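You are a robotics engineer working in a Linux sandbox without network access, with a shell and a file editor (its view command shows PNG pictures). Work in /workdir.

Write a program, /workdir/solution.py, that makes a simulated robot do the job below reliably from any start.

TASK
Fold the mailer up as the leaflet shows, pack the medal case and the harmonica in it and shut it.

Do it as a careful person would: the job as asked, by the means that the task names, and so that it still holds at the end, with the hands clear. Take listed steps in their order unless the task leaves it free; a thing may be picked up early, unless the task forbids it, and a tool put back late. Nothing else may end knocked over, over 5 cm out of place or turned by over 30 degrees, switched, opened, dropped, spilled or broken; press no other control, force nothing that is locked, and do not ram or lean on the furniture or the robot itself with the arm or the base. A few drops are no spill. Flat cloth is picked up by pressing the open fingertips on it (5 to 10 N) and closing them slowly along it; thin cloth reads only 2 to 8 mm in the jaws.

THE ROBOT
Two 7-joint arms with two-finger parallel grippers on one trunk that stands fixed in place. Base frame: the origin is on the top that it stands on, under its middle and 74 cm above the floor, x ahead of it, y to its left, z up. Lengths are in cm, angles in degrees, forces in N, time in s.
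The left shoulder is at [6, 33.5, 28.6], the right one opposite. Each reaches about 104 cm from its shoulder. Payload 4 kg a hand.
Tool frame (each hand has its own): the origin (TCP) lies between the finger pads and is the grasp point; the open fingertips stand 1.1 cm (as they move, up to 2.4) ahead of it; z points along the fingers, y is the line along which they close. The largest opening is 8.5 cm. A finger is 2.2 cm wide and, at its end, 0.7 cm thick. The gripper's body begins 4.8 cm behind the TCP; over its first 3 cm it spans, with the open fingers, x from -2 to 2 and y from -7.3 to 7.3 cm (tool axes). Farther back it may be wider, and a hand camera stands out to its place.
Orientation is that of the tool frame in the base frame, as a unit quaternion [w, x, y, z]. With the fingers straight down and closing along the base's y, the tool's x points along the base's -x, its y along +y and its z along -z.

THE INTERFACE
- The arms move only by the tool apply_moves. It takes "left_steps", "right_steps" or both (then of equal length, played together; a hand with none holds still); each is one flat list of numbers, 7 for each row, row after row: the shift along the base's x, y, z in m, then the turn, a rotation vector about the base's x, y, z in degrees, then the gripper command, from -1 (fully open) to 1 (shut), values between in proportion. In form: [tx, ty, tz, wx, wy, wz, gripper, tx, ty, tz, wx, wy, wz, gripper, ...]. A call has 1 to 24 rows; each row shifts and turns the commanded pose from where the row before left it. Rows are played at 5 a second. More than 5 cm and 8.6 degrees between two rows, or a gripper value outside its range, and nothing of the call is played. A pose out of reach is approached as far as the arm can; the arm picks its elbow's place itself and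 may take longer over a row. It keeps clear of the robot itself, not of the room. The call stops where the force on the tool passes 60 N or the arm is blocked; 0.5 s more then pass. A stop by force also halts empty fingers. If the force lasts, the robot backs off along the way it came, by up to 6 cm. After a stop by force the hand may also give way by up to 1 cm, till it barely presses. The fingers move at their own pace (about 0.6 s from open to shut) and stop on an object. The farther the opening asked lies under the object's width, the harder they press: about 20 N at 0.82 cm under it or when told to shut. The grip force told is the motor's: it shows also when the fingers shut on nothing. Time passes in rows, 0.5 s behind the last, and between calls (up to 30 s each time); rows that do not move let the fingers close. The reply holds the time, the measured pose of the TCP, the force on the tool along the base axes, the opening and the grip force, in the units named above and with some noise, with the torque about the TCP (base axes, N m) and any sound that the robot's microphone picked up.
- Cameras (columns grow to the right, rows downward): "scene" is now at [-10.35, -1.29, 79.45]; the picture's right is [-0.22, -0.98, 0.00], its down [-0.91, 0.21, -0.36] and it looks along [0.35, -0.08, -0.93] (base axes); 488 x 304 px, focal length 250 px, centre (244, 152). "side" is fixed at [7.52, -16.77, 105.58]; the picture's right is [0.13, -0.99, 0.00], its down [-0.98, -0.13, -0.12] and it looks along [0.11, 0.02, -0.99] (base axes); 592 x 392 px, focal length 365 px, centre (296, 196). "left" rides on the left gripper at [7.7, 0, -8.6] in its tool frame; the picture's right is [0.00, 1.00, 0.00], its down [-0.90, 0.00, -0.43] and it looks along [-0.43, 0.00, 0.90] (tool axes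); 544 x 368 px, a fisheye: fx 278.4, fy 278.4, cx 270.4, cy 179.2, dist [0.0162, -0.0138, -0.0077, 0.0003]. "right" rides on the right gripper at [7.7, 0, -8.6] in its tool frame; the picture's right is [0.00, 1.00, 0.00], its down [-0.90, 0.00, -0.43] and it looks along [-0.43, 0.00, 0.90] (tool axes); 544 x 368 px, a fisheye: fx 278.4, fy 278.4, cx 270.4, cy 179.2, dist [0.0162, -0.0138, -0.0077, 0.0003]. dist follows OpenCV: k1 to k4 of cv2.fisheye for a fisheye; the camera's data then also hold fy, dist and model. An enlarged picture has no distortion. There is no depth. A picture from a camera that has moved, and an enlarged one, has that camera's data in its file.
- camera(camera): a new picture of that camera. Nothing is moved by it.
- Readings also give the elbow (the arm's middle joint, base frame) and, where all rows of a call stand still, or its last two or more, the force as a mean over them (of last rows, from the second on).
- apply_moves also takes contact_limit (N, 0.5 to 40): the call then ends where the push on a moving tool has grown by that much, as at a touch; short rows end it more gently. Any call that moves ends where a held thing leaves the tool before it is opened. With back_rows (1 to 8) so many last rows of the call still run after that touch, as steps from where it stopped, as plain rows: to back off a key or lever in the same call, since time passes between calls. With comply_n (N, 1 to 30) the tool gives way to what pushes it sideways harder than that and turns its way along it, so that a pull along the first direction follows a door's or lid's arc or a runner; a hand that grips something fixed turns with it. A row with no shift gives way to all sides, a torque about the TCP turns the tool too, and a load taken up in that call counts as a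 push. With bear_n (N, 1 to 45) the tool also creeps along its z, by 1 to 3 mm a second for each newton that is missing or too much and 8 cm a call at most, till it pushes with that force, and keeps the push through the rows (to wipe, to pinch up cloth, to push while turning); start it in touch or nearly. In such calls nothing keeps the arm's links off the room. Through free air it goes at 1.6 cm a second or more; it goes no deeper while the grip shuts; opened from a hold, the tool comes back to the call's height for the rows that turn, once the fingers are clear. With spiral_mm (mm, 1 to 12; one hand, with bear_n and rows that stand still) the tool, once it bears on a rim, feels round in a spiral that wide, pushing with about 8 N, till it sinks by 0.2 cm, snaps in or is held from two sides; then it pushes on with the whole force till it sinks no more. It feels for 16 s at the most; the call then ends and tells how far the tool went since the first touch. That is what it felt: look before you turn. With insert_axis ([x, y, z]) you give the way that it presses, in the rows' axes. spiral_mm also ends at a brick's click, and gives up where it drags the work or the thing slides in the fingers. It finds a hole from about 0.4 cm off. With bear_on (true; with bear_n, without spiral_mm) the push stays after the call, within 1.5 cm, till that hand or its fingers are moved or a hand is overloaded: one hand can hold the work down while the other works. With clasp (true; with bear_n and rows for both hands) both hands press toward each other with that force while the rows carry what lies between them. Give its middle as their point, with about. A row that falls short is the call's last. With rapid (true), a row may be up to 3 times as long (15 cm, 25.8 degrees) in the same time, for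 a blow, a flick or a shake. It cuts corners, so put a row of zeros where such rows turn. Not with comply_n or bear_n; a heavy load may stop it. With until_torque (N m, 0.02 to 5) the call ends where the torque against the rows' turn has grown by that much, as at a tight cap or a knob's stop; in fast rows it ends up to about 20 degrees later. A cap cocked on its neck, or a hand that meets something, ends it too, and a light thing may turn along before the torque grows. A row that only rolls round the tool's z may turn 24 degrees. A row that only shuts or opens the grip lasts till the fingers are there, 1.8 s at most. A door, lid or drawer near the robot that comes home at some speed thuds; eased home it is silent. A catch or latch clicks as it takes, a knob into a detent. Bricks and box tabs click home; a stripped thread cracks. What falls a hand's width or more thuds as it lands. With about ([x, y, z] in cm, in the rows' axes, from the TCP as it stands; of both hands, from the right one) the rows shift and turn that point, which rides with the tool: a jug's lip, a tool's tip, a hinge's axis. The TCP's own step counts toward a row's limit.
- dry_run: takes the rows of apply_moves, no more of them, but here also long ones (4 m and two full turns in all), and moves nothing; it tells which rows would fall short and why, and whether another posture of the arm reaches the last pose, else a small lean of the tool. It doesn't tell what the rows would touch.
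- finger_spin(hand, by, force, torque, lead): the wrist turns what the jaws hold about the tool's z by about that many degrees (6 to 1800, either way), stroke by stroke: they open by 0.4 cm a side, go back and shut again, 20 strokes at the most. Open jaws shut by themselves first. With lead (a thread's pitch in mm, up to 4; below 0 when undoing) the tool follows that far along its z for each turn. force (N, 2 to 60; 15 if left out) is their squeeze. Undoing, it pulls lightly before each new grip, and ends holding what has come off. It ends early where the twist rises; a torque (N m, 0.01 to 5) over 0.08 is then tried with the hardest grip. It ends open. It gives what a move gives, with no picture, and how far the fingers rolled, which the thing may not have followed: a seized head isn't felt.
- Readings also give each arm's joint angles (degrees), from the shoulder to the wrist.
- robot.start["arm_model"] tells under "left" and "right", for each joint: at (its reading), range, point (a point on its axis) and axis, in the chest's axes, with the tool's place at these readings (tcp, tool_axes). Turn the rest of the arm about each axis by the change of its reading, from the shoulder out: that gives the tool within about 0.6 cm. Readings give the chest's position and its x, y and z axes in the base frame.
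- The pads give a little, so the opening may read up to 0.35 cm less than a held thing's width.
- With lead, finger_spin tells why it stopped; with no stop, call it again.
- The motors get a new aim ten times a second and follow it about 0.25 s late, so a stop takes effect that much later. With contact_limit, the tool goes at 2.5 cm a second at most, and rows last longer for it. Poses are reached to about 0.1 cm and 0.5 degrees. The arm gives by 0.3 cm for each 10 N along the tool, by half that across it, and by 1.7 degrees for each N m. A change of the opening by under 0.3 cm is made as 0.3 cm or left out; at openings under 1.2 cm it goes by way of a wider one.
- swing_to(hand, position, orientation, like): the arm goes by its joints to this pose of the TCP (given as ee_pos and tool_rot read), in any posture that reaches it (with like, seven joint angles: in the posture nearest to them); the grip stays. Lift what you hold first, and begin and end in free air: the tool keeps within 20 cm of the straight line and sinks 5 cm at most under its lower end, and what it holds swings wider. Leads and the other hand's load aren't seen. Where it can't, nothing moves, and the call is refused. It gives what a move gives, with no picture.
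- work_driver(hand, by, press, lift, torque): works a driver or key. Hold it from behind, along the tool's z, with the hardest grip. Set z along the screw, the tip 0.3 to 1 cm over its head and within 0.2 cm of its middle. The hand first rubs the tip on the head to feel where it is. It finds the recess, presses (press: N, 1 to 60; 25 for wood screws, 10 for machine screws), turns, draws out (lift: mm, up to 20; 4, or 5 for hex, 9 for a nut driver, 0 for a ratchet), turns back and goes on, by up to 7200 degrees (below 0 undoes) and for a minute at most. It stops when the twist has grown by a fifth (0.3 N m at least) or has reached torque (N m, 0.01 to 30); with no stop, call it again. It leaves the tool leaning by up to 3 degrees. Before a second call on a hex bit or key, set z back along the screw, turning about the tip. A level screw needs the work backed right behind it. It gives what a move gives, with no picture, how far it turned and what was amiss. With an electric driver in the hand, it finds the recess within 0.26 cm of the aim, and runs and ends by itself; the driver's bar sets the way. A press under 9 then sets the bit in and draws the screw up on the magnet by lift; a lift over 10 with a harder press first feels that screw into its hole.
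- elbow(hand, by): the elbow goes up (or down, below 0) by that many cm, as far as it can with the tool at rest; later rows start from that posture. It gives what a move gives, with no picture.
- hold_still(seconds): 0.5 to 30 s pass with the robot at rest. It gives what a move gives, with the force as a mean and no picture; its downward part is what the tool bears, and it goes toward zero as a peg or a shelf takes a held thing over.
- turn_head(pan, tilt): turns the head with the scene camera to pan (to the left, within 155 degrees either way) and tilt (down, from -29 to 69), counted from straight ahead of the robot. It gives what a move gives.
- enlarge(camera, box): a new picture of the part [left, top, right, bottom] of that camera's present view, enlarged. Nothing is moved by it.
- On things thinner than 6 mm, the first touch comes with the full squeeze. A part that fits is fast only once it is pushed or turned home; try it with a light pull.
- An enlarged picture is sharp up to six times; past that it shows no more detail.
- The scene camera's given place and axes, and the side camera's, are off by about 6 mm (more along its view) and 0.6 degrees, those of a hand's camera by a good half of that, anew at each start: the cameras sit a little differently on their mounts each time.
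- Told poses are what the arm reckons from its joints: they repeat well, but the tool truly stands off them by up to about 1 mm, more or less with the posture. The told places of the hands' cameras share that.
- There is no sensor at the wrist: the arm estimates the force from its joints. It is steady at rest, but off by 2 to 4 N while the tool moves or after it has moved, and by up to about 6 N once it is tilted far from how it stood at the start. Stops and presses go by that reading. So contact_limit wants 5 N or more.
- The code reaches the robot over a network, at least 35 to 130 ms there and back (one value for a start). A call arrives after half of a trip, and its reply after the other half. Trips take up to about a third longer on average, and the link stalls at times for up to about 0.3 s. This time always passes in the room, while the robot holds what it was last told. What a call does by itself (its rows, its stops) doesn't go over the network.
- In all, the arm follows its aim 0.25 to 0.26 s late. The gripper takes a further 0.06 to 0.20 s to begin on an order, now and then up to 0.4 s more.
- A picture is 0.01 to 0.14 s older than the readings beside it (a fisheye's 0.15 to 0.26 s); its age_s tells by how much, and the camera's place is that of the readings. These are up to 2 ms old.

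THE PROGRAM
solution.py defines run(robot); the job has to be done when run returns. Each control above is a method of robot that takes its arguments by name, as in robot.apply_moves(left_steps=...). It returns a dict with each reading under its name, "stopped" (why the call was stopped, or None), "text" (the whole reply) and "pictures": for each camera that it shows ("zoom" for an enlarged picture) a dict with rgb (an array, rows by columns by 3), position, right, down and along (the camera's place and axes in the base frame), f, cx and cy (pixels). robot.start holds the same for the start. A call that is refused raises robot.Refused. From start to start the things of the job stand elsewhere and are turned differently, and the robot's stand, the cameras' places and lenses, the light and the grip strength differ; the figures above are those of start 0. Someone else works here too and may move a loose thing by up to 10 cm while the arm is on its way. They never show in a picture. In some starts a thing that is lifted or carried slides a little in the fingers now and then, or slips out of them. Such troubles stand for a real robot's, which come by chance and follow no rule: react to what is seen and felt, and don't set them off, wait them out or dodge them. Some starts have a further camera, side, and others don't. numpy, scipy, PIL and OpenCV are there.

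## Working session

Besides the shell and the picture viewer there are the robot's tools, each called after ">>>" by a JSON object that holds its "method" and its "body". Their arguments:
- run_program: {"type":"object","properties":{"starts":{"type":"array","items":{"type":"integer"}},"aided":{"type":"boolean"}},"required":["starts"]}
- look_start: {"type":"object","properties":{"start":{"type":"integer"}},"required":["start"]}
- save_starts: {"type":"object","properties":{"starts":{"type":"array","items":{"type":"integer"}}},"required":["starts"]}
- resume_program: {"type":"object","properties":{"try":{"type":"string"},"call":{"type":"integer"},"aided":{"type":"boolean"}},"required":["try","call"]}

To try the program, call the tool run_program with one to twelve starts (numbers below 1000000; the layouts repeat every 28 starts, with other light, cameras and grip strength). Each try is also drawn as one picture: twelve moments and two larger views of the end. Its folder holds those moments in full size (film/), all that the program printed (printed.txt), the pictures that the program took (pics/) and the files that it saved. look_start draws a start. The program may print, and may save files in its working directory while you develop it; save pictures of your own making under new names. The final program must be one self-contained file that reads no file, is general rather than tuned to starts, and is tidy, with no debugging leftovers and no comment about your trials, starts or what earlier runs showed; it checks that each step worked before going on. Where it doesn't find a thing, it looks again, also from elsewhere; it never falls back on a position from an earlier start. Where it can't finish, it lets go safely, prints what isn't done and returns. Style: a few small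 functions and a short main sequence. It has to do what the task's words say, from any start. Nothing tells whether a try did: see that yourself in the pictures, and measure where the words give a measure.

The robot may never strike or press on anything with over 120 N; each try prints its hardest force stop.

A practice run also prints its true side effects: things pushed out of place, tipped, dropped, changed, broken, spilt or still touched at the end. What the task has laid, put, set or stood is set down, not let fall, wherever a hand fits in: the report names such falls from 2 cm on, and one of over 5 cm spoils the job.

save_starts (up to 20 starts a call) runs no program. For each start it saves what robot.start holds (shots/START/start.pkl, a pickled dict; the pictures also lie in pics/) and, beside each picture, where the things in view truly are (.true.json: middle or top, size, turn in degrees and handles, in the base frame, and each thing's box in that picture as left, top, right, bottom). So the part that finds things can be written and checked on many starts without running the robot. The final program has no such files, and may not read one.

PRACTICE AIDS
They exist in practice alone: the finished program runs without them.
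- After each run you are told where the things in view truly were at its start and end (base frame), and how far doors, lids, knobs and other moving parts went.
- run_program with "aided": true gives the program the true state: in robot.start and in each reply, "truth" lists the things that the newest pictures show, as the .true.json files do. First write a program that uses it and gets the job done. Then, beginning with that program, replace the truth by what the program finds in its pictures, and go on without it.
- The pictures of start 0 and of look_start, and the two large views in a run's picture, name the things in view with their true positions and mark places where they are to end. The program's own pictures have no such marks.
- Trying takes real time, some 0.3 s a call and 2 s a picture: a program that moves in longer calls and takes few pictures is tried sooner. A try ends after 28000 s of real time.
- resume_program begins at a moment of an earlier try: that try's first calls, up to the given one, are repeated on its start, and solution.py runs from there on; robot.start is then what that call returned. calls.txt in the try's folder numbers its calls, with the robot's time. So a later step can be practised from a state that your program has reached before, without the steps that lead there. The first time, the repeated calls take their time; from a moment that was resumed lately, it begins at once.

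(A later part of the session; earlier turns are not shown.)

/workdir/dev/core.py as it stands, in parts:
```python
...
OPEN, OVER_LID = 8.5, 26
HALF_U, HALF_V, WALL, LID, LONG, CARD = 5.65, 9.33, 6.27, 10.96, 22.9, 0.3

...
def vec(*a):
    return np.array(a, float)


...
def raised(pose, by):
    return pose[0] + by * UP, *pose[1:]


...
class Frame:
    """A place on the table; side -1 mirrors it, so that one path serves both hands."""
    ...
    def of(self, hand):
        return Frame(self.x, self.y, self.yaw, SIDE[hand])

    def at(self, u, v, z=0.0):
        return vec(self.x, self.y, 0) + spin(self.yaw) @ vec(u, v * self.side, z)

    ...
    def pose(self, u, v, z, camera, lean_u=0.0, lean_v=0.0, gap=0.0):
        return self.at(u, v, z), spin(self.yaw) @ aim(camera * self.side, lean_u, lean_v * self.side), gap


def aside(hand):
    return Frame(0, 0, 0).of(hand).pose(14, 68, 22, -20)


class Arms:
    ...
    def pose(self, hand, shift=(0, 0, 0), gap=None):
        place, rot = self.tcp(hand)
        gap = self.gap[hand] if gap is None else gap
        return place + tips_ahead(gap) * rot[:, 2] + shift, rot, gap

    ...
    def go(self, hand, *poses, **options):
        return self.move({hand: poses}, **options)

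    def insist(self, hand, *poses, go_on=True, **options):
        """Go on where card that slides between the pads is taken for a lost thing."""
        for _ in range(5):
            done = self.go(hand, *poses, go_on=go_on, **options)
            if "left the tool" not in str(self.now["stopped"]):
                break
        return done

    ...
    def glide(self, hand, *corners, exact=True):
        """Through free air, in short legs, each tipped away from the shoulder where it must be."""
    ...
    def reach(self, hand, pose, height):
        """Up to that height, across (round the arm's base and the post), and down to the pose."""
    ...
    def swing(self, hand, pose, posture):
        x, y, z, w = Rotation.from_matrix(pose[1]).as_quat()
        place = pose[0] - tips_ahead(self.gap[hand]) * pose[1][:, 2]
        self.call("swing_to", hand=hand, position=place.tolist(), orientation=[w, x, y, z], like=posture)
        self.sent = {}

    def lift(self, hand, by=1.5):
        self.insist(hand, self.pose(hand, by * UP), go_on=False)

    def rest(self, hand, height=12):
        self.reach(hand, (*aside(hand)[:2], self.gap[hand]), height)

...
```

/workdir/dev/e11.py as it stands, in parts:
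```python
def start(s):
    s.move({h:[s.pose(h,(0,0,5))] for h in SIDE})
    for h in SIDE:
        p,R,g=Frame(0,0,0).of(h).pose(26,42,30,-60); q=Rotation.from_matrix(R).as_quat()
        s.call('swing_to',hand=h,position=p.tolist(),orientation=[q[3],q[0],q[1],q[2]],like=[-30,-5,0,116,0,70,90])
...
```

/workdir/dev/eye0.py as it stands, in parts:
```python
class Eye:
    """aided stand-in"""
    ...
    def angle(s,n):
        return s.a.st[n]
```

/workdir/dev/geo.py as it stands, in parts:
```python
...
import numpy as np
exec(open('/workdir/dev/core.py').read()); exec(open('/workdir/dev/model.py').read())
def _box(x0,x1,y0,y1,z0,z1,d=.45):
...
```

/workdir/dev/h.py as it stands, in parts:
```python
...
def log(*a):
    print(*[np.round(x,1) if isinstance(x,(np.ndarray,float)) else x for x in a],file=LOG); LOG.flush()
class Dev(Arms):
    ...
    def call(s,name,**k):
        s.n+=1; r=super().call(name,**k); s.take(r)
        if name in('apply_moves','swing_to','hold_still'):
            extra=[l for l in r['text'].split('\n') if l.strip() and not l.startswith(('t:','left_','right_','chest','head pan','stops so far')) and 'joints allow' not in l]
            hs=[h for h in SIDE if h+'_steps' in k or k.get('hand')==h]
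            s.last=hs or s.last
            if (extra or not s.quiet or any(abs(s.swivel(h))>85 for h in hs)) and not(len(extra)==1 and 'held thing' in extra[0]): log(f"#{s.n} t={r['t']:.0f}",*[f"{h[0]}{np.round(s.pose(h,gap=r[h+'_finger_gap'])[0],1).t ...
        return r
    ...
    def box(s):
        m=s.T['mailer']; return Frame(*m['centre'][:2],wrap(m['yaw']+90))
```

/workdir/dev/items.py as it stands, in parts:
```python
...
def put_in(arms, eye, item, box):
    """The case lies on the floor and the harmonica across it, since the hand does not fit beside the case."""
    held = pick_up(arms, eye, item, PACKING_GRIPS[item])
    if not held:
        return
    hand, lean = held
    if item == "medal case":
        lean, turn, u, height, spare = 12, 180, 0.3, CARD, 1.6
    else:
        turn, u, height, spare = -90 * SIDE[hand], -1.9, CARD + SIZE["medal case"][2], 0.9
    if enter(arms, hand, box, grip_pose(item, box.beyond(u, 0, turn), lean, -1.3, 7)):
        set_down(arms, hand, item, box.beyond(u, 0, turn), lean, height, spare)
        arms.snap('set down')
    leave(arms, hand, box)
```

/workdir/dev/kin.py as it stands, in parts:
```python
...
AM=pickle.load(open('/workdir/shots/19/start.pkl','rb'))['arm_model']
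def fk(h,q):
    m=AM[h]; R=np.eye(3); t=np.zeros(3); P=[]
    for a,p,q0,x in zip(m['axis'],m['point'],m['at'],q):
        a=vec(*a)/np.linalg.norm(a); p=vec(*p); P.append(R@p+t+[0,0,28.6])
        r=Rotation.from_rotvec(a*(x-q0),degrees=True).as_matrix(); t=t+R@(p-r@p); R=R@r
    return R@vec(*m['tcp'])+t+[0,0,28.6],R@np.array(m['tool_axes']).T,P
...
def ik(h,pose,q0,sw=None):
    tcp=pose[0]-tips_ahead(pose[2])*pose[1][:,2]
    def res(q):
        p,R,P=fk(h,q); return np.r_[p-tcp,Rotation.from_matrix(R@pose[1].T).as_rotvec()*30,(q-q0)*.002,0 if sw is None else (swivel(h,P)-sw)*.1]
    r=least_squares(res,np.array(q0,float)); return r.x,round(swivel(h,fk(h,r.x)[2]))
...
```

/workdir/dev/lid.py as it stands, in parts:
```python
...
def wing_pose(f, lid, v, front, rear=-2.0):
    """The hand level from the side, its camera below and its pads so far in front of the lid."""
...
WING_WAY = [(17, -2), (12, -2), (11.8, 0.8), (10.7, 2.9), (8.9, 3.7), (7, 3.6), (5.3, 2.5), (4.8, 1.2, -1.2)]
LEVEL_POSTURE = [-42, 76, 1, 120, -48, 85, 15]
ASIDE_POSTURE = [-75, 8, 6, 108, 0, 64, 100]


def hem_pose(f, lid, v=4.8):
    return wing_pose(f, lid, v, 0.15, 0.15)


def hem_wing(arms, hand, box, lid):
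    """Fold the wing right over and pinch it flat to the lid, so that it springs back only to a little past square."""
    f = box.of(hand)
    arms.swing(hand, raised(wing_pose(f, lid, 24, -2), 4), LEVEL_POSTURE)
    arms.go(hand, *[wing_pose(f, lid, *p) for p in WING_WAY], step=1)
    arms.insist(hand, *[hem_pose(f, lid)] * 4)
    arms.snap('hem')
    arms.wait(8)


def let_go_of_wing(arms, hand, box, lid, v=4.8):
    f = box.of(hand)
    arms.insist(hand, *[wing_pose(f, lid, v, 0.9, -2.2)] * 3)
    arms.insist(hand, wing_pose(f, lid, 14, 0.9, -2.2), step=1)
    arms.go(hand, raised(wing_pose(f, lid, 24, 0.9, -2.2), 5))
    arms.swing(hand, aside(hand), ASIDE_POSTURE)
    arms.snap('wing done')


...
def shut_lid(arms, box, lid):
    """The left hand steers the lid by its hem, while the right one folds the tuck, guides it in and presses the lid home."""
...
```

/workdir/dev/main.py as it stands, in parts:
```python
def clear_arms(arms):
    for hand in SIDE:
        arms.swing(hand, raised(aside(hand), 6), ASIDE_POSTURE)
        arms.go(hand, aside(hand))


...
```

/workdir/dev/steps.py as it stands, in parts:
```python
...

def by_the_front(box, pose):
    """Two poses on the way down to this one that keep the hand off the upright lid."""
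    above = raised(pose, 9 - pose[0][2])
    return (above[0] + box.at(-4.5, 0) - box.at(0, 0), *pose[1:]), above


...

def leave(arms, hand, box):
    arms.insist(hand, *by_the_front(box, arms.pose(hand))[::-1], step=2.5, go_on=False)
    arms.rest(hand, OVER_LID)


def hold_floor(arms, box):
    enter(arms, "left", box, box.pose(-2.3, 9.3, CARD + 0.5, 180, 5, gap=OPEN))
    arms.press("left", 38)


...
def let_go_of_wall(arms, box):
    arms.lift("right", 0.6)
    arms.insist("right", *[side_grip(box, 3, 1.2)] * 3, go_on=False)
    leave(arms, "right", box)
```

```bash
cd /workdir && python - <<'E'
import pickle
f=open('runs/081_start19/rec.pkl','rb'); L=[]
while 1:
    try: L.append(pickle.load(f))
    except EOFError: break
for r in L:
    if r['tag'] in('box','side','packed','held','walls','prised'): print(r['n'],r['tag'],r['now']['left_joint angles'],r['now']['right_joint angles'])
import pprint
s=pickle.load(open('shots/19/start.pkl','rb'))
print([j['range'] for j in s['arm_model']['left']['joints']] if 'joints' in s['arm_model']['left'] else s['arm_model']['left'].keys())
E
```

```text
9 box [-71.0, 10.8, 7.2, 106.9, -1.4, 62.4, 98.7] [-73.6, 10.9, 4.6, 106.7, -1.1, 62.5, 98.8]
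44 box [-71.0, 10.8, 7.2, 106.9, -1.4, 62.4, 98.7] [-97.4, 13.2, -24.5, 106.6, 6.5, 61.4, 90.4]
50 held [43.5, 37.7, -22.9, 133.2, 52.3, 17.7, 63.7] [-97.4, 13.2, -24.5, 106.7, 6.5, 61.4, 90.4]
79 held [-73.9, 11.7, 4.2, 108.4, -1.2, 59.8, 98.9] [47.6, 33.6, 11.8, 137.6, -36.5, 11.4, -75.8]
115 walls [-62.1, 10.9, 17.6, 107.1, -3.2, 62.5, 101.2] [-98.2, 13.3, -25.1, 106.9, 6.2, 61.1, 90.8]
171 prised [43.3, 35.2, -15.8, 143.0, 51.3, 6.9, 56.1] [-77.7, 11.0, -0.2, 106.9, -0.2, 61.9, 97.5]
206 side [43.4, 35.2, -15.7, 143.1, 51.3, 6.8, 56.1] [-38.1, 13.9, 48.9, 107.5, -11.8, 64.3, 111.3]
213 box [-61.6, 12.0, 18.7, 108.4, -4.0, 60.4, 101.8] [-38.0, 13.8, 48.8, 107.5, -11.7, 64.2, 111.2]
271 prised [-65.9, 11.1, 13.8, 107.1, -3.0, 62.3, 100.6] [53.4, 30.8, -7.3, 143.4, 1.9, 6.6, 103.3]
306 side [-46.3, 12.1, 37.9, 107.4, -8.5, 63.4, 107.5] [53.3, 30.9, -7.4, 143.1, 2.3, 6.8, 102.9]
316 box [-46.2, 12.1, 37.8, 107.5, -8.4, 63.3, 107.5] [-39.4, 13.6, 46.7, 107.5, -10.9, 63.8, 110.4]
344 box [-46.2, 12.0, 37.8, 107.5, -8.4, 63.3, 107.4] [-30.2, 16.8, 59.9, 108.6, -16.1, 63.8, 116.0]
372 packed [-38.3, 13.5, 48.1, 107.8, -11.3, 63.5, 110.9] [-30.3, 16.8, 59.8, 108.6, -16.0, 63.7, 116.0]
381 held [-38.3, 13.5, 48.1, 107.8, -11.3, 63.5, 110.9] [53.2, 31.1, -5.5, 136.1, -1.6, 15.2, 123.8]
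dict_keys(['at', 'range', 'point', 'axis', 'slides', 'tcp', 'tool_axes'])
```

```bash
cd /workdir && cat dev/t.py | cut -c1-260; ls runs | tail -25; grep -n swing runs/06[01]*/calls.txt
```

```text
def swing(s,h,pose,like):
    tip,rot,gap=pose; x,y,z,w=Rotation.from_matrix(rot).as_quat()
    return s.call('swing_to',hand=h,position=(tip-tips_ahead(s.gap[h])*rot[:,2]).tolist(),orientation=[w,x,y,z],like=like)
def dry(s,h,*poses):
    rows,_=s.rows({h:poses},1.0,8,False); r=s.robot.dry_run(**{h+'_steps':np.ravel(rows[h][:24]).tolist()}); log(len(rows[h]),r['text'][:420])
def run(robot):
    s=Dev(robot); s.strict=False
    for h in SIDE:
        f=Frame(0,0,0).of(h)
        s.go(h,s.pose(h,5*UP))
        swing(s,h,f.pose(14,65,28,-20),[-75,12,0,110,0,55,95])
    s.call('turn_head',pan=0,tilt=69)
    for c in ('scene','left','right'): s.call('camera',camera=c)
    h='right'; f=Frame(0,0,0).of(h)
    s.glide(h,f.pose(30,40,28,-90),f.pose(24,12,28,-90,gap=0)); s.call('elbow',hand=h,by=40)
    s.glide(h,f.pose(22,0,22,0,0,0))
    for z in (22,12,2):
        s.go(h,f.pose(22,0,z,0)); dry(s,h,f.pose(0,0,z,0))
    s.go(h,f.pose(22,0,12,0)); s.go(h,f.pose(22,0,20,0,-25)); s.call('camera',camera=h)
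    s.go(h,f.pose(20,0,15,0,25)); s.call('camera',camera=h)
    s.glide(h,f.pose(22,0,15,-90),f.pose(12,12,18,110-180,0,45)); s.call('camera',camera=h)
057_start19
058_start19
059_start19
060_start19
061_start19
062_start14
063_start19
064_start19
065_start19
066_start19
067_start19
068_start19
069_start19
070_start19
071_start19
072_start19
073_start19
074_start19
075_start19
076_start19
077_start19
078_start19
079_start19
080_start19
081_start19
runs/060_start19/calls.txt:2:2 4.7 s swing_to
runs/060_start19/calls.txt:3:3 15.4 s swing_to
runs/061_start19/calls.txt:2:2 4.7 s swing_to
runs/061_start19/calls.txt:3:3 15.4 s swing_to
```

```bash
cd /workdir && python - <<'E'
exec(open('dev/geo.py').read()); exec(open('dev/kin.py').read()); exec(open('dev/lid.py').read())
np.set_printoptions(precision=1,suppress=True)
print(AM['left']['range'])
f=Frame(21.5,0,0,1)
tgt=raised(wing_pose(f,96,24,-2),4)
q1,sw=ik('left',tgt,vec(*LEVEL_POSTURE)); print(q1,sw,tgt[0],fk('left',q1)[2][3],fk('left',q1)[2][5])
q0=vec(-38.3, 13.5, 48.1, 107.8, -11.3, 63.5, 110.9)
for k in np.linspace(0,1,9):
    p,R,P=fk('left',q0+k*(q1-q0)); print(p,R[:,2],P[3],P[5])
for sw in(0,20,40,-20):
    print(ik('left',tgt,q1,sw))
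E
```

```text
[[-175.0, 175.0], [-126.0, 126.0], [-175.0, 175.0], [2.0, 145.0], [-175.0, 175.0], [-117.0, 117.0], [-175.0, 175.0]]
[-45.3  66.3   2.  123.6 -42.7  90.   14.1] -1 [28.4 24.  18. ] [32.7 60.8 45.5] [28.7 57.1 14.5]
[14.  68.1 24.3] [ 0.  0. -1.] [13.6 40.  69.4] [13.9 68.1 55.3]
[17.6 63.2 19.9] [-0.  -0.2 -1. ] [17.1 42.9 68. ] [18.2 68.9 50.3]
[20.4 57.7 16.2] [-0.  -0.4 -0.9] [20.3 45.9 66. ] [21.7 69.1 44.9]
[22.4 51.6 13.5] [-0.1 -0.6 -0.8] [23.2 48.8 63.6] [24.5 68.7 39.3]
[23.9 45.5 12. ] [-0.1 -0.7 -0.7] [25.9 51.6 60.7] [26.6 67.5 33.6]
[25.  39.6 11.8] [-0.1 -0.8 -0.5] [28.1 54.2 57.4] [28.  65.7 28.2]
[26.1 34.2 12.8] [-0.1 -0.9 -0.3] [30.1 56.6 53.8] [28.7 63.3 23.1]
[27.1 29.7 14.9] [-0.1 -1.  -0.1] [31.6 58.9 49.8] [28.9 60.4 18.5]
[28.4 26.4 17.7] [-0.  -1.   0.1] [32.7 60.8 45.5] [28.7 57.1 14.5]
(array([-45.8,  66.3,   1.4, 123.6, -42.5,  89.5,  13.7]), 0)
(array([-61.3,  69.1, -18.3, 123.1, -36.1,  77.1,  -1.4]), 20)
(array([-74.5,  76.2, -36.1, 122.6, -25.8,  66.9, -18.8]), 40)
(array([-30.3,  68.5,  21.1, 124.2, -45.4, 103.1,  27.7]), -20)
```

```bash
cd /workdir && python - <<'E'
exec(open('dev/geo.py').read()); exec(open('dev/kin.py').read()); exec(open('dev/lid.py').read())
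np.set_printoptions(precision=1,suppress=True)
f=Frame(21.5,0,0,1)
for up,v,za in((4,24,6),(4,24,12),(0,24,6),(0,24,12),(2,28,8),(0,28,8)):
    tgt=raised(wing_pose(f,96,v,-2),up)
    q1,sw=ik('left',tgt,vec(*LEVEL_POSTURE))
    q0,_=ik('left',raised(aside('left'),za),vec(*ASIDE_POSTURE))
    z=[fk('left',q0+k*(q1-q0))[0][2] for k in np.linspace(0,1,19)]
    print(up,v,za,q0,q1,round(min(z),1),round(z[-1],1))
E
```

```text
4 24 6 [-73.1   7.8   4.8  98.8  -0.7  73.4  98.1] [-45.3  66.3   2.  123.6 -42.7  90.   14.1] 15.8 17.7
4 24 12 [-73.    6.2   4.9  89.5  -0.5  84.3  98. ] [-45.3  66.3   2.  123.6 -42.7  90.   14.1] 16.8 17.7
0 24 6 [-73.1   7.8   4.8  98.8  -0.7  73.4  98.1] [-45.2  72.6   2.1 120.4 -43.   87.9  16.3] 13.2 13.7
0 24 12 [-73.    6.2   4.9  89.5  -0.5  84.3  98. ] [-45.2  72.6   2.1 120.4 -43.   87.9  16.3] 13.6 13.7
2 28 8 [-73.1   7.1   4.8  95.9  -0.6  77.1  98.1] [-47.9  68.8   4.3 117.  -39.1  94.1  12.8] 15.3 15.7
0 28 8 [-73.1   7.1   4.8  95.9  -0.6  77.1  98.1] [-47.8  71.8   4.3 115.3 -39.3  93.2  13.7] 13.7 13.7
```

```bash
cd /workdir && python - <<'E'
s=open('dev/lid.py').read()
s=s.replace("""    arms.swing(hand, raised(wing_pose(f, lid, 24, -2), 4), LEVEL_POSTURE)
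""","""    arms.swing_aside(hand)
    arms.swing(hand, raised(wing_pose(f, lid, 24, -2), 4), LEVEL_POSTURE)
""")
s=s.replace("arms.swing(hand, aside(hand), ASIDE_POSTURE)","arms.swing_aside(hand)")
s=s.replace("LEVEL_POSTURE = [-42, 76, 1, 120, -48, 85, 15]\nASIDE_POSTURE = [-75, 8, 6, 108, 0, 64, 100]\n","")
open('dev/lid.py','w').write(s)
s=open('dev/core.py').read()
s=s.replace("HALF_U, HALF_V,","ASIDE_POSTURE, LEVEL_POSTURE = [-73, 8, 5, 99, 0, 73, 98], [-45, 66, 1, 123, -43, 90, 14]\nHALF_U, HALF_V,",1)
s=s.replace("""    def lift(self""","""    def swing_aside(self, hand):
        self.swing(hand, raised(aside(hand), 6), ASIDE_POSTURE)

    def lift(self""")
open('dev/core.py','w').write(s)
s=open('dev/main.py').read()
s=s.replace("arms.swing(hand, raised(aside(hand), 6), ASIDE_POSTURE)","arms.swing_aside(hand)")
open('dev/main.py','w').write(s)
s=open('dev/steps.py').read()
a=s.index("def by_the_front"); b=s.index("def hold_floor")
s=s[:a]+'''def by_the_front(box, pose, slant):
    """Two poses on the way down to this one that keep the hand off the upright lid."""
    return [(np.append(pose[0][:2], z) + box.at(-by, 0) - box.at(0, 0), *pose[1:]) for by, z in ((4.5, 9), (slant, 7.8))]


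def enter(arms, hand, box, pose, slant=1.3):
    front, above = by_the_front(box, pose, slant)
    return arms.reach(hand, front, OVER_LID) and arms.go(hand, above, pose, step=2.5, go_on=True)


def leave(arms, hand, box, slant=1.3):
    arms.insist(hand, *by_the_front(box, arms.pose(hand), slant)[::-1], step=2.5, go_on=False)
    arms.rest(hand, OVER_LID)


'''+s[b:]
open('dev/steps.py','w').write(s)
s=open('dev/items.py').read()
s=s.replace("lean, -1.3, 7)):","lean, -1.3, 7), 0):").replace("    leave(arms, hand, box)","    leave(arms, hand, box, 0)")
open('dev/items.py','w').write(s)
open('dev/z.py','w').write('''
def run(robot):
    arms=Dev(robot); arms.quiet=False; eye=Eye(arms); box=eye.box(None)
    arms.gap['right']=0
    lid = eye.angle('BW') + eye.angle('D')
    hem_wing(arms, "left", box, lid)
    let_go_of_wall(arms, box)
    hem_wing(arms, "right", box, lid)
    let_go_of_wing(arms, "right", box, lid)
    shut_lid(arms, box, lid)
    eye.box(box, 'shut')
''')
E
dev/mk items steps lid eye0 main z
```

```text
(no output)
```

>>> {"method": "resume_program", "body": {"try": "081_start19", "call": 381, "aided": true}}

```text
start 19: the program crashed; ended at 696 s after 3 calls; force stops 0; side effects: kb box right side is still touched; kb box right inner is still touched; picture: runs/082_start19/film.png
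truly, at the start (base frame, cm): mailer middle [20.2, -0.4, 0.2], turned 63.0 degrees; medal case middle [16.4, -39.7, 1.0], turned -122.0 degrees; mailer inside top [19.9, -0.2, 0.3], turned 63.0 degrees; harmonica middle [28.0, 41.8, 1.0], turned 156.0 degrees; mailer right front ear middle [33.2, 5.8, 0.2], turned to -0.0 degrees (shut 90.0, open 0.0); mailer right inner wall middle [29.1, 16.8, 0.2], turned to 0.0 degrees (shut 90.0, open 0.0); mailer right wall top middle [27.5, 13.8, 0.2], turned to 0.0 degrees (shut 90.0, open 0.0); mailer right outer wall middle [25.9, 10.7, 0.2], turned to -0.0 degrees (shut 90.0, open 0.0); mailer front wall middle [28.0, -4.4, 0.2], turned to 0.0 degrees (shut 90.0, open 0.0); mailer right back ear middle [17.8, 13.8, 0.2], turned to 0.0 degrees (shut 90.0, open 0.0); fan vane middle [-1.5, -78.7, 3.0], turned -90.0 degrees; fan vane middle [-1.5, -66.3, 3.0], turned 90.0 degrees; mailer back wall middle [12.4, 3.6, 0.2], turned to -0.0 degrees (shut 90.0, open 0.0); mailer right lid wing middle [9.5, 16.9, 0.2], turned to 0.0 degrees (shut 90.0, open 0.0)
truly, at the end (base frame, cm): mailer middle [21.5, 0.0, 0.2], turned -90.0 degrees; medal case middle [21.6, 0.1, 1.3], turned 0.0 degrees; mailer inside top [21.9, 0.0, 0.3], turned -90.0 degrees; harmonica middle [19.5, 0.0, 3.2], turned -90.0 degrees; mailer right front ear middle [18.4, -9.0, 3.1], turned to 89.6 degrees (shut 90.0, open 0.0); mailer right outer wall middle [21.5, -9.3, 3.3], turned to 90.0 degrees (shut 90.0, open 0.0); mailer right inner wall middle [21.5, -8.6, 3.3], turned to 90.6 degrees (shut 90.0, open 0.0); mailer right wall top middle [21.5, -8.9, 6.5], turned to 89.9 degrees (shut 90.0, open 0.0); mailer right back ear middle [24.7,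 -8.9, 3.2], turned to 89.6 degrees (shut 90.0, open 0.0); mailer front wall middle [15.9, 0.0, 3.3], turned to 90.6 degrees (shut 90.0, open 0.0); mailer right lid wing middle [26.6, -10.5, 11.9], turned to 0.0 degrees (shut 90.0, open 0.0); mailer back wall middle [27.2, 0.1, 3.3], turned to 89.4 degrees (shut 90.0, open 0.0); mailer lid middle [26.6, 0.1, 11.9], turned to 7.0 degrees (shut 90.0, open 0.0); mailer left inner wall middle [21.5, 8.7, 3.4], turned to 96.5 degrees (shut 90.0, open 0.0); mailer left front ear middle [18.4, 9.0, 3.1], turned to 90.0 degrees (shut 90.0, open 0.0); mailer left wall top middle [21.5, 9.1, 6.5], turned to 82.8 degrees (shut 90.0, open 0.0)
truly, parts that move: mailer right front ear turns from 90 (shut) to 0 (open) degrees: -0 at the start, -20.4 to 155.9 on the way, 89.6 at the end; mailer right inner wall turns from 90 (shut) to 0 (open) degrees: 0 at the start, 0 to 107.2 on the way, 90.6 at the end; mailer right wall top turns from 90 (shut) to 0 (open) degrees: 0 at the start, -2.1 to 97.8 on the way, 89.9 at the end; mailer right outer wall turns from 90 (shut) to 0 (open) degrees: -0 at the start, -0.1 to 90.5 on the way, 90 at the end; mailer front wall turns from 90 (shut) to 0 (open) degrees: 0 at the start, 0 to 145.4 on the way, 90.6 at the end; mailer right back ear turns from 90 (shut) to 0 (open) degrees: 0 at the start, -23.7 to 157.7 on the way, 89.6 at the end; mailer back wall turns from 90 (shut) to 0 (open) degrees: -0 at the start, -0 to 146.3 on the way, 89.4 at the end; mailer right lid wing turns from 90 (shut) to 0 (open) degrees: 0 at the start, 0 to 0 on the way, 0 at the end
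Traceback (most recent call last):
  File "solution.py", line 827, in run
    hem_wing(arms, "left", box, lid)
    ~~~~~~~~^^^^^^^^^^^^^^^^^^^^^^^^
  File "solution.py", line 649, in hem_wing
    arms.swing(hand, raised(wing_pose(f, lid, 24, -2), 4), LEVEL_POSTURE)
    ~~~~~~~~~~^^^^^^^^^^^^^^^^^^^^^^^^^^^^^^^^^^^^^^^^^^^^^^^^^^^^^^^^^^^
  File "solution.py", line 212, in swing
    self.call("swing_to", hand=hand, position=place.tolist(), orientation=[w, x, y, z], like=posture)
    ~~~~~~~~~^^^^^^^^^^^^^^^^^^^^^^^^^^^^^^^^^^^^^^^^^^^^^^^^^^^^^^^^^^^^^^^^^^^^^^^^^^^^^^^^^^^^^^^^
  File "solution.py", line 242, in call
    s.n+=1; r=super().call(name,**k); s.take(r)
              ~~~~~~~~~~~~^^^^^^^^^^
  File "solution.py", line 124, in call
    reply = getattr(self.robot, name)(**args)
Refused: it found no way there; nothing moved
```

```bash
cd /workdir && dev/lg | cut -c1-200; dev/chk
```

```text
#1 t693 box BW=89 FW=91 LFE=90 LIW=96 LWT=83 D=7 RBE=90 RFE=90 RIW=91 ROW=90 RWT=90 box=(21.5,0.0,0.0,0) meda=(21.6,0.0,1.3,0.0,0) harm=(19.5,0.0,3.2,-90.0,0)
#2 t=695 l[14.0, 68.0, 28.0] F[0, 1, 2] g3.6 j-73,8,5,99,-1,73,98 sw0 e7,39,70
```

```bash
cd /workdir && cat > dev/y.py <<'E'

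def run(robot):
    arms=Dev(robot); arms.quiet=False; arms.strict=False; eye=Eye(arms); box=eye.box(None)
    f=box.of('left'); h='left'
    for name,pose,like in (('v24+4',raised(wing_pose(f,96,24,-2),4),None),('v24+10',raised(wing_pose(f,96,24,-2),10),LEVEL_POSTURE),('v32+4',raised(wing_pose(f,96,32,-2),4),LEVEL_POSTURE),('v32+12',raised(wing_pose(f,96,32,-2),12),LEVEL_POSTURE),
        ('half',f.pose(3,30,20,90,0,45),[-58,37,3,111,-22,82,56])):
        arms.swing_aside(h)
        try:
            if like: arms.swing(h,pose,like)
            else:
                x,y,z,w=Rotation.from_matrix(pose[1]).as_quat(); arms.call('swing_to',hand=h,position=pose[0].tolist(),orientation=[w,x,y,z])
            log(name,'ok')
        except robot.Refused as e: log(name,e)
    arms.swing_aside(h)
    arms.glide(h,f.pose(3,30,20,90,0,45)); arms.call('elbow',hand=h,by=40); log(arms.now['left_joint angles'])
    arms.glide(h,raised(wing_pose(f,96,24,-2),4)); arms.call('elbow',hand=h,by=40); log(arms.now['left_joint angles'])
E
dev/mk items steps lid eye0 main y
```

```text
(no output)
```

>>> {"method": "resume_program", "body": {"try": "081_start19", "call": 381, "aided": true}}

```text
start 19: the program ran to its end; ended at 718 s after 16 calls; force stops 0; side effects: kb box right side is still touched; kb box right inner is still touched; picture: runs/083_start19/film.png
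truly, at the start (base frame, cm): mailer middle [20.2, -0.4, 0.2], turned 63.0 degrees; medal case middle [16.4, -39.7, 1.0], turned -122.0 degrees; mailer inside top [19.9, -0.2, 0.3], turned 63.0 degrees; harmonica middle [28.0, 41.8, 1.0], turned 156.0 degrees; mailer right front ear middle [33.2, 5.8, 0.2], turned to -0.0 degrees (shut 90.0, open 0.0); mailer right inner wall middle [29.1, 16.8, 0.2], turned to 0.0 degrees (shut 90.0, open 0.0); mailer right wall top middle [27.5, 13.8, 0.2], turned to 0.0 degrees (shut 90.0, open 0.0); mailer right outer wall middle [25.9, 10.7, 0.2], turned to -0.0 degrees (shut 90.0, open 0.0); mailer front wall middle [28.0, -4.4, 0.2], turned to 0.0 degrees (shut 90.0, open 0.0); mailer right back ear middle [17.8, 13.8, 0.2], turned to 0.0 degrees (shut 90.0, open 0.0); fan vane middle [-1.5, -78.7, 3.0], turned -90.0 degrees; fan vane middle [-1.5, -66.3, 3.0], turned 90.0 degrees; mailer back wall middle [12.4, 3.6, 0.2], turned to -0.0 degrees (shut 90.0, open 0.0); mailer right lid wing middle [9.5, 16.9, 0.2], turned to 0.0 degrees (shut 90.0, open 0.0)
truly, at the end (base frame, cm): mailer middle [21.5, 0.1, 0.2], turned -90.0 degrees; medal case middle [21.6, 0.1, 1.3], turned 0.0 degrees; mailer inside top [21.9, 0.1, 0.3], turned -90.0 degrees; harmonica middle [19.6, 0.1, 3.2], turned -90.0 degrees; mailer right front ear middle [18.4, -8.9, 3.1], turned to 89.6 degrees (shut 90.0, open 0.0); mailer right outer wall middle [21.5, -9.2, 3.3], turned to 90.0 degrees (shut 90.0, open 0.0); mailer right wall top middle [21.5, -8.9, 6.4], turned to 90.5 degrees (shut 90.0, open 0.0); mailer front wall middle [15.9, 0.1, 3.3], turned to 90.5 degrees (shut 90.0, open 0.0); mailer right lid wing middle [26.6, -10.4,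 11.9], turned to 0.0 degrees (shut 90.0, open 0.0); mailer back wall middle [27.2, 0.1, 3.3], turned to 89.5 degrees (shut 90.0, open 0.0); mailer lid middle [26.6, 0.1, 11.9], turned to 7.0 degrees (shut 90.0, open 0.0); mailer left lid wing middle [26.7, 10.6, 12.0], turned to -1.3 degrees (shut 90.0, open 0.0); mailer left inner wall middle [21.5, 8.7, 3.4], turned to 96.5 degrees (shut 90.0, open 0.0); mailer left outer wall middle [21.5, 9.5, 3.3], turned to 89.6 degrees (shut 90.0, open 0.0); mailer left wall top middle [21.5, 9.1, 6.5], turned to 82.8 degrees (shut 90.0, open 0.0); mailer tuck flap middle [25.6, 0.1, 20.1], turned to 0.6 degrees (shut 90.0, open 0.0)
truly, parts that move: mailer right front ear turns from 90 (shut) to 0 (open) degrees: -0 at the start, -0 to 89.6 on the way, 89.6 at the end; mailer right inner wall turns from 90 (shut) to 0 (open) degrees: 0 at the start, 0 to 0 on the way, 0 at the end; mailer right wall top turns from 90 (shut) to 0 (open) degrees: 0 at the start, 0 to 90.5 on the way, 90.5 at the end; mailer right outer wall turns from 90 (shut) to 0 (open) degrees: -0 at the start, -0 to 90 on the way, 90 at the end; mailer front wall turns from 90 (shut) to 0 (open) degrees: 0 at the start, 0 to 90.6 on the way, 90.5 at the end; mailer right back ear turns from 90 (shut) to 0 (open) degrees: 0 at the start, 0 to 0 on the way, 0 at the end; mailer back wall turns from 90 (shut) to 0 (open) degrees: -0 at the start, -0 to 89.5 on the way, 89.5 at the end; mailer right lid wing turns from 90 (shut) to 0 (open) degrees: 0 at the start, 0 to 0 on the way, 0 at the end
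```

```bash
cd /workdir && dev/lg | cut -c1-200
```

```text
#1 t693 box BW=89 FW=91 LIW=96 LDW=-1 LOW=90 LWT=83 D=7 RFE=90 ROW=90 RWT=90 TF=1 box=(21.5,0.0,0.0,0) meda=(21.6,0.0,1.3,0.0,0) harm=(19.5,0.0,3.2,-90.0,0)
#2 t=695 l[14.0, 68.0, 28.1] F[0, 2, 0] g3.6 j-72,8,6,99,-1,74,98 sw-0 e7,39,70
v24+4 it found no way there; nothing moved
#4 t=696 l[14.0, 68.0, 28.0] F[0, 2, 0] g3.6 j-72,8,6,99,-1,74,98 sw0 e7,39,70
v24+10 it found no way there; nothing moved
#6 t=697 l[14.0, 68.0, 28.0] F[0, 2, 0] g3.6 j-72,8,6,99,-1,74,98 sw0 e7,39,70
v32+4 it found no way there; nothing moved
#8 t=698 l[14.0, 68.0, 28.0] F[0, 2, 0] g3.6 j-72,8,6,99,-1,74,98 sw0 e7,39,70
v32+12 it found no way there; nothing moved
#10 t=699 l[14.0, 68.0, 28.0] F[0, 2, 0] g3.6 j-72,8,6,99,-1,74,98 sw0 e7,39,70
#11 t=705 l[24.5, 30.0, 20.0] F[-4, 0, 2] g3.6 j1,21,62,134,-34,85,-5 sw-21 e21,34,68
half ok
#12 t=710 l[14.0, 68.0, 28.0] F[1, 0, 0] g3.6 j-73,8,6,99,-1,73,98 sw-0 e7,39,70
#13 t=715 l[24.5, 30.0, 20.0] F[0, 0, 3] g0.0 j-46,14,3,132,-30,74,-22 sw0 e13,41,70
[-46.2, 13.7, 2.6, 132.0, -29.7, 73.9, -22.4]
#15 t=718 l[28.4, 24.0, 18.0] F[-4, -3, 0] g0.0 j-53,67,-8,123,-40,84,8 sw9 e29,64,45
[-52.7, 67.0, -7.4, 123.3, -40.1, 83.9, 7.5]
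```

```bash
cd /workdir && python - <<'E'
s=open('dev/lid.py').read()
s=s.replace("""    arms.swing(hand, raised(wing_pose(f, lid, 24, -2), 4), LEVEL_POSTURE)
""","""    arms.glide(hand, half_level(f))
    arms.call("elbow", hand=hand, by=40)
    arms.glide(hand, raised(wing_pose(f, lid, 24, -2), 4))
""")
s=s.replace("""    arms.go(hand, raised(wing_pose(f, lid, 24, 0.9, -2.2), 5))
    arms.swing_aside(hand)
""","""    arms.glide(hand, raised(wing_pose(f, lid, 24, 0.9, -2.2), 5), half_level(f), aside(hand))
""")
s=s.replace("def hem_pose(",'''def half_level(f):
    return f.pose(3, 30, 20, 90, 0, 45)


def hem_pose(''')
open('dev/lid.py','w').write(s)
s=open('dev/core.py').read()
s=s.replace("ASIDE_POSTURE, LEVEL_POSTURE = [-73, 8, 5, 99, 0, 73, 98], [-45, 66, 1, 123, -43, 90, 14]","ASIDE_POSTURE = [-73, 8, 5, 99, 0, 73, 98]")
open('dev/core.py','w').write(s)
E
dev/mk items steps lid eye0 main z
```

```text
(no output)
```

>>> {"method": "resume_program", "body": {"try": "081_start19", "call": 381, "aided": true}}

```text
start 19: the program ran to its end; ended at 817 s after 53 calls; force stops 0; side effects: none; picture: runs/084_start19/film.png
truly, at the start (base frame, cm): mailer middle [20.2, -0.4, 0.2], turned 63.0 degrees; medal case middle [16.4, -39.7, 1.0], turned -122.0 degrees; mailer inside top [19.9, -0.2, 0.3], turned 63.0 degrees; harmonica middle [28.0, 41.8, 1.0], turned 156.0 degrees; mailer right front ear middle [33.2, 5.8, 0.2], turned to -0.0 degrees (shut 90.0, open 0.0); mailer right inner wall middle [29.1, 16.8, 0.2], turned to 0.0 degrees (shut 90.0, open 0.0); mailer right wall top middle [27.5, 13.8, 0.2], turned to 0.0 degrees (shut 90.0, open 0.0); mailer right outer wall middle [25.9, 10.7, 0.2], turned to -0.0 degrees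 (shut 90.0, open 0.0); mailer front wall middle [28.0, -4.4, 0.2], turned to 0.0 degrees (shut 90.0, open 0.0); mailer right back ear middle [17.8, 13.8, 0.2], turned to 0.0 degrees (shut 90.0, open 0.0); fan vane middle [-1.5, -78.7, 3.0], turned -90.0 degrees; fan vane middle [-1.5, -66.3, 3.0], turned 90.0 degrees; mailer back wall middle [12.4, 3.6, 0.2], turned to -0.0 degrees (shut 90.0, open 0.0); mailer right lid wing middle [9.5, 16.9, 0.2], turned to 0.0 degrees (shut 90.0, open 0.0)
truly, at the end (base frame, cm): mailer middle [22.3, 5.6, 0.2], turned -86.0 degrees; harmonica middle [20.4, 5.2, 3.2], turned -86.0 degrees; fan vane middle [-1.5, -66.3, 3.0], turned 90.0 degrees; fan vane middle [-1.5, -78.7, 3.0], turned -90.0 degrees; fan vane middle [-8.5, -66.3, 3.0], turned 90.0 degrees; vane holder middle [-8.5, -72.5, 1.3], turned 90.0 degrees; fan vane middle [-8.5, -78.7, 3.0], turned -90.0 degrees; fan vane middle [-15.5, -66.3, 3.0], turned 90.0 degrees; fan vane middle [-15.5, -78.7, 3.0], turned -90.0 degrees; pyramid base middle [-6.0, -100.0, 1.1], turned 90.0 degrees
truly, parts that move: mailer right front ear turns from 90 (shut) to 0 (open) degrees: -0 at the start, -0 to 89.6 on the way, 89.5 at the end; mailer right inner wall turns from 90 (shut) to 0 (open) degrees: 0 at the start, 0 to 89.6 on the way, 89.6 at the end; mailer right wall top turns from 90 (shut) to 0 (open) degrees: 0 at the start, 0 to 91 on the way, 89.7 at the end; mailer right outer wall turns from 90 (shut) to 0 (open) degrees: -0 at the start, -0 to 90 on the way, 89.6 at the end; mailer front wall turns from 90 (shut) to 0 (open) degrees: 0 at the start, 0 to 90.6 on the way, 89.5 at the end; mailer right back ear turns from 90 (shut) to 0 (open) degrees: 0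 at the start, 0 to 0 on the way, 0 at the end; mailer back wall turns from 90 (shut) to 0 (open) degrees: -0 at the start, -0 to 91.2 on the way, 90.4 at the end; mailer right lid wing turns from 90 (shut) to 0 (open) degrees: 0 at the start, 0 to 172 on the way, 102.4 at the end
```

```bash
cd /workdir && dev/lg | cut -c1-170; dev/chk
```

```text
#1 t693 box BW=89 FW=91 LIW=96 LDW=-1 LOW=90 LWT=83 D=7 RFE=90 ROW=90 RWT=90 TF=1 box=(21.5,0.0,0.0,0) meda=(21.6,0.0,1.3,0.0,0) harm=(19.5,0.0,3.2,-90.0,0)
#2 t=696 l[14.0, 68.0, 28.0] F[0, 1, 1] g3.6 j-73,8,5,99,-1,73,98 sw0 e7,39,70
#3 t=700 l[24.5, 30.0, 20.0] F[-2, 0, 4] g0.0 j-46,14,2,132,-30,74,-22 sw0 e12,41,70
#5 t=702 l[28.4, 23.9, 18.0] F[-5, 0, 0] g0.0 j-53,67,-8,123,-40,84,7 sw9 e29,64,45
#6 t=708 l[26.4, 4.9, 13.7] F[-3, -1, -1] g2.4 j-38,88,-24,138,-71,54,36 sw35 e39,59,30
#7 t=709 l[26.3, 4.9, 13.7] F[-4, -3, 0] g0.8 j-38,88,-24,138,-71,54,36 sw35 e39,59,30
#8 t709 hem FW=90 LDW=172 RWT=91 box=(21.5,0.1,0.0,0) meda=(21.6,0.1,1.3,0.0,0) harm=(19.6,0.1,3.2,-90.0,0) lF[-4,-3,0]g0.8
#9 t=718
#10 t=719 r[19.0, -8.9, 0.6] F[0, 0, 16] g0.9 j53,32,-6,136,-1,14,123 sw4 e20,-16,65
#11 t=720 r[18.9, -9.1, 0.8] F[0, 1, 1] g3.0 j53,31,-6,137,-1,14,123 sw4 e19,-16,65
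#12 t=721 r[14.4, -9.1, 9.1] F[2, 2, 1] g3.0 j58,15,-10,135,-2,32,115 sw3 e12,-24,69
#13 t=723 r[14.4, -9.2, 26.1] F[2, 0, 1] g3.0 j57,8,-12,105,-1,83,112 sw3 e10,-28,70
#14 t=726 r[31.1, -38.0, 26.1] F[0, -1, 2] g3.0 j14,9,29,105,-3,84,109 sw-5 e13,-32,70
#16 t=730 r[13.9, -68.0, 21.9] F[1, 2, 3] g3.0 j-30,16,60,108,-15,65,115 sw-17 e16,-40,69
#17 t=733 r[14.0, -68.0, 28.0] F[0, 0, 0] g3.0 j-72,8,6,99,-1,73,98 sw-0 e7,-38,70
#18 t=737 r[24.5, -30.0, 19.9] F[2, -2, 3] g0.0 j-46,14,3,132,-30,74,-23 sw-0 e13,-41,69
#20 t=740 r[28.4, -23.9, 18.0] F[0, -3, 4] g0.0 j-53,67,-8,124,-40,84,7 sw9 e29,-64,45
#21 t=745 r[26.4, -4.8, 13.8] F[1, -5, 0] g2.4 j-38,88,-24,138,-71,54,35 sw35 e39,-59,30
#22 t=747 r[26.2, -4.9, 13.8] F[4, -3, 3] g0.8 j-38,88,-24,138,-71,54,36 sw35 e39,-59,30
#23 t747 hem BW=90 RIW=90 RDW=172 RWT=90 box=(21.6,0.1,0.0,0) meda=(21.7,0.1,1.3,0.0,0) harm=(19.6,0.0,3.2,-90.0,0) rF[4,-3,3]g0.8
#24 t=755
#25 t=757 r[27.0, -4.9, 13.9] F[-2, -3, 0] g3.1 j-37,87,-25,137,-71,54,34 sw35 e39,-59,31
#26 t=759 r[27.0, -14.1, 13.9] F[1, -1, 0] g3.1 j-46,79,-14,132,-52,66,20 sw18 e34,-63,37
#27 t=764 r[15.3, -63.2, 21.8] F[0, 0, 1] g0.0 j-66,10,4,109,3,67,76 sw0 e8,-40,70
#28 t=766 r[13.9, -68.1, 22.0] F[-1, 0, 2] g0.0 j-76,11,2,106,0,63,97 sw0 e8,-41,70
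#29 t766 wing done D=6 RDW=103 TF=0 box=(21.9,-0.1,3.0,0) meda=(22.0,-0.2,1.3,2.0,0) harm=(19.9,-0.3,3.2,-87.0,0)
#30 t=768 l[26.2, 6.3, 13.9] F[-3, -2, 3] g0.7 j-40,87,-22,138,-68,55,34 sw32 e38,60,31
#31 t=771 l[21.0, 6.3, 10.6] F[-4, -1, 5] g0.7 j-47,95,-25,139,-60,40,80 sw40 e34,64,26
#32 t=772 r[14.0, -68.0, 22.0] F[0, 1, 2] g0.0 j-76,11,2,106,0,63,97 sw0 e8,-41,70
#33 t=775 r[31.0, -38.1, 22.2] F[-1, 1, 1] g0.0 j-27,10,-18,111,3,74,8 sw4 e12,-37,70
#35 t=779 r[14.4, 3.0, 17.4] F[1, 1, 2] g0.0 j45,21,-41,109,17,57,-94 sw17 e17,-23,68
#36 t=783 r[16.2, 3.1, 9.2] F[-3, 2, 4] g0.0 j48,30,-36,115,25,43,-100 sw19 e20,-18,65
#37 t783 tuck BW=91 D=53 TF=109 box=(22.1,1.1,3.0,0) meda=(22.2,1.1,1.3,3.0,0) harm=(20.2,0.9,3.2,-87.0,0) rF[-3,2,4]g0.0
#38 t=785 l[19.9, 6.2, 9.6] F[-2, -1, 12] g0.7 j-50,97,-26,138,-56,35,92 sw44 e32,65,24 r[15.1, 3.0, 7.2] F[-3, -2, 2] g0.0 j51,32,-34,117,27,40,-103 sw19 e20,-16,65
#39 t785 in D=65 TF=106 box=(21.9,1.0,2.0,3) meda=(21.9,0.9,1.6,2.0,3) harm=(19.8,0.9,3.4,-88.0,3) lF[-2,-1,12]g0.7
#40 t=788 r[17.9, 0.2, 10.4] F[3, -3, 24] g0.0 j42,26,-38,118,24,43,-95 sw18 e20,-21,67
#41 t=789 l[20.3, 6.6, 9.9] F[-6, 8, 10] g3.0 j-50,97,-26,138,-55,36,92 sw43 e32,66,24
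#42 t=791 l[20.4, 13.9, 9.6] F[-5, -5, 4] g3.1 j-54,89,-15,132,-40,54,82 sw23 e30,67,30
#43 t=797 l[18.6, 51.5, 21.0] F[0, -1, 2] g0.0 j-42,12,17,113,-3,78,35 sw-4 e12,40,70
#44 t=799 l[14.0, 68.1, 21.8] F[0, 0, 2] g0.0 j-66,11,14,107,-3,62,100 sw-2 e9,41,70
#45 t799 wing done BW=90 LDW=103 D=74 RDW=102 TF=101 box=(22.3,5.6,4.0,0) meda=(22.3,5.4,1.3,4.0,0) harm=(20.4,5.2,3.2,-86.0,0)
#46 t=801 r[17.7, 0.0, 6.5] F[-1, -2, 9] g0.0 j46,30,-33,121,28,36,-99 sw18 e21,-18,65
#47 t=808
#48 t=809 r[17.7, -0.1, 11.7] F[0, -1, 1] g0.0 j40,25,-40,118,22,45,-94 sw18 e20,-22,67
#49 t=810 r[17.7, -0.1, 12.0] F[0, 1, 0] g0.0 j40,24,-40,117,22,46,-93 sw18 e19,-23,67
#50 t=813 r[30.9, -38.1, 12.1] F[1, 2, 1] g0.0 j-41,14,-34,130,11,43,2 sw9 e13,-40,70
#52 t=816 r[14.0, -68.0, 22.0] F[0, 1, 2] g0.0 j-96,13,-23,106,5,63,91 sw7 e5,-42,70
#53 t816 shut D=91 TF=89 meda=(22.4,5.4,1.3,4.0,0)
12 r let_go_of_wall>leave {'finger/right front ear': 1.2, 'finger/right top': 0.8, 'finger/right inner': -0.1, 'link/front': 0.8, 'link/right top': 0.8, 'link/right inner': 0.1, 'block/lid': 1.0, 'block/tuck': 1.0, 'block/right wing': 1.1, 'finger/front': 0.9}
```

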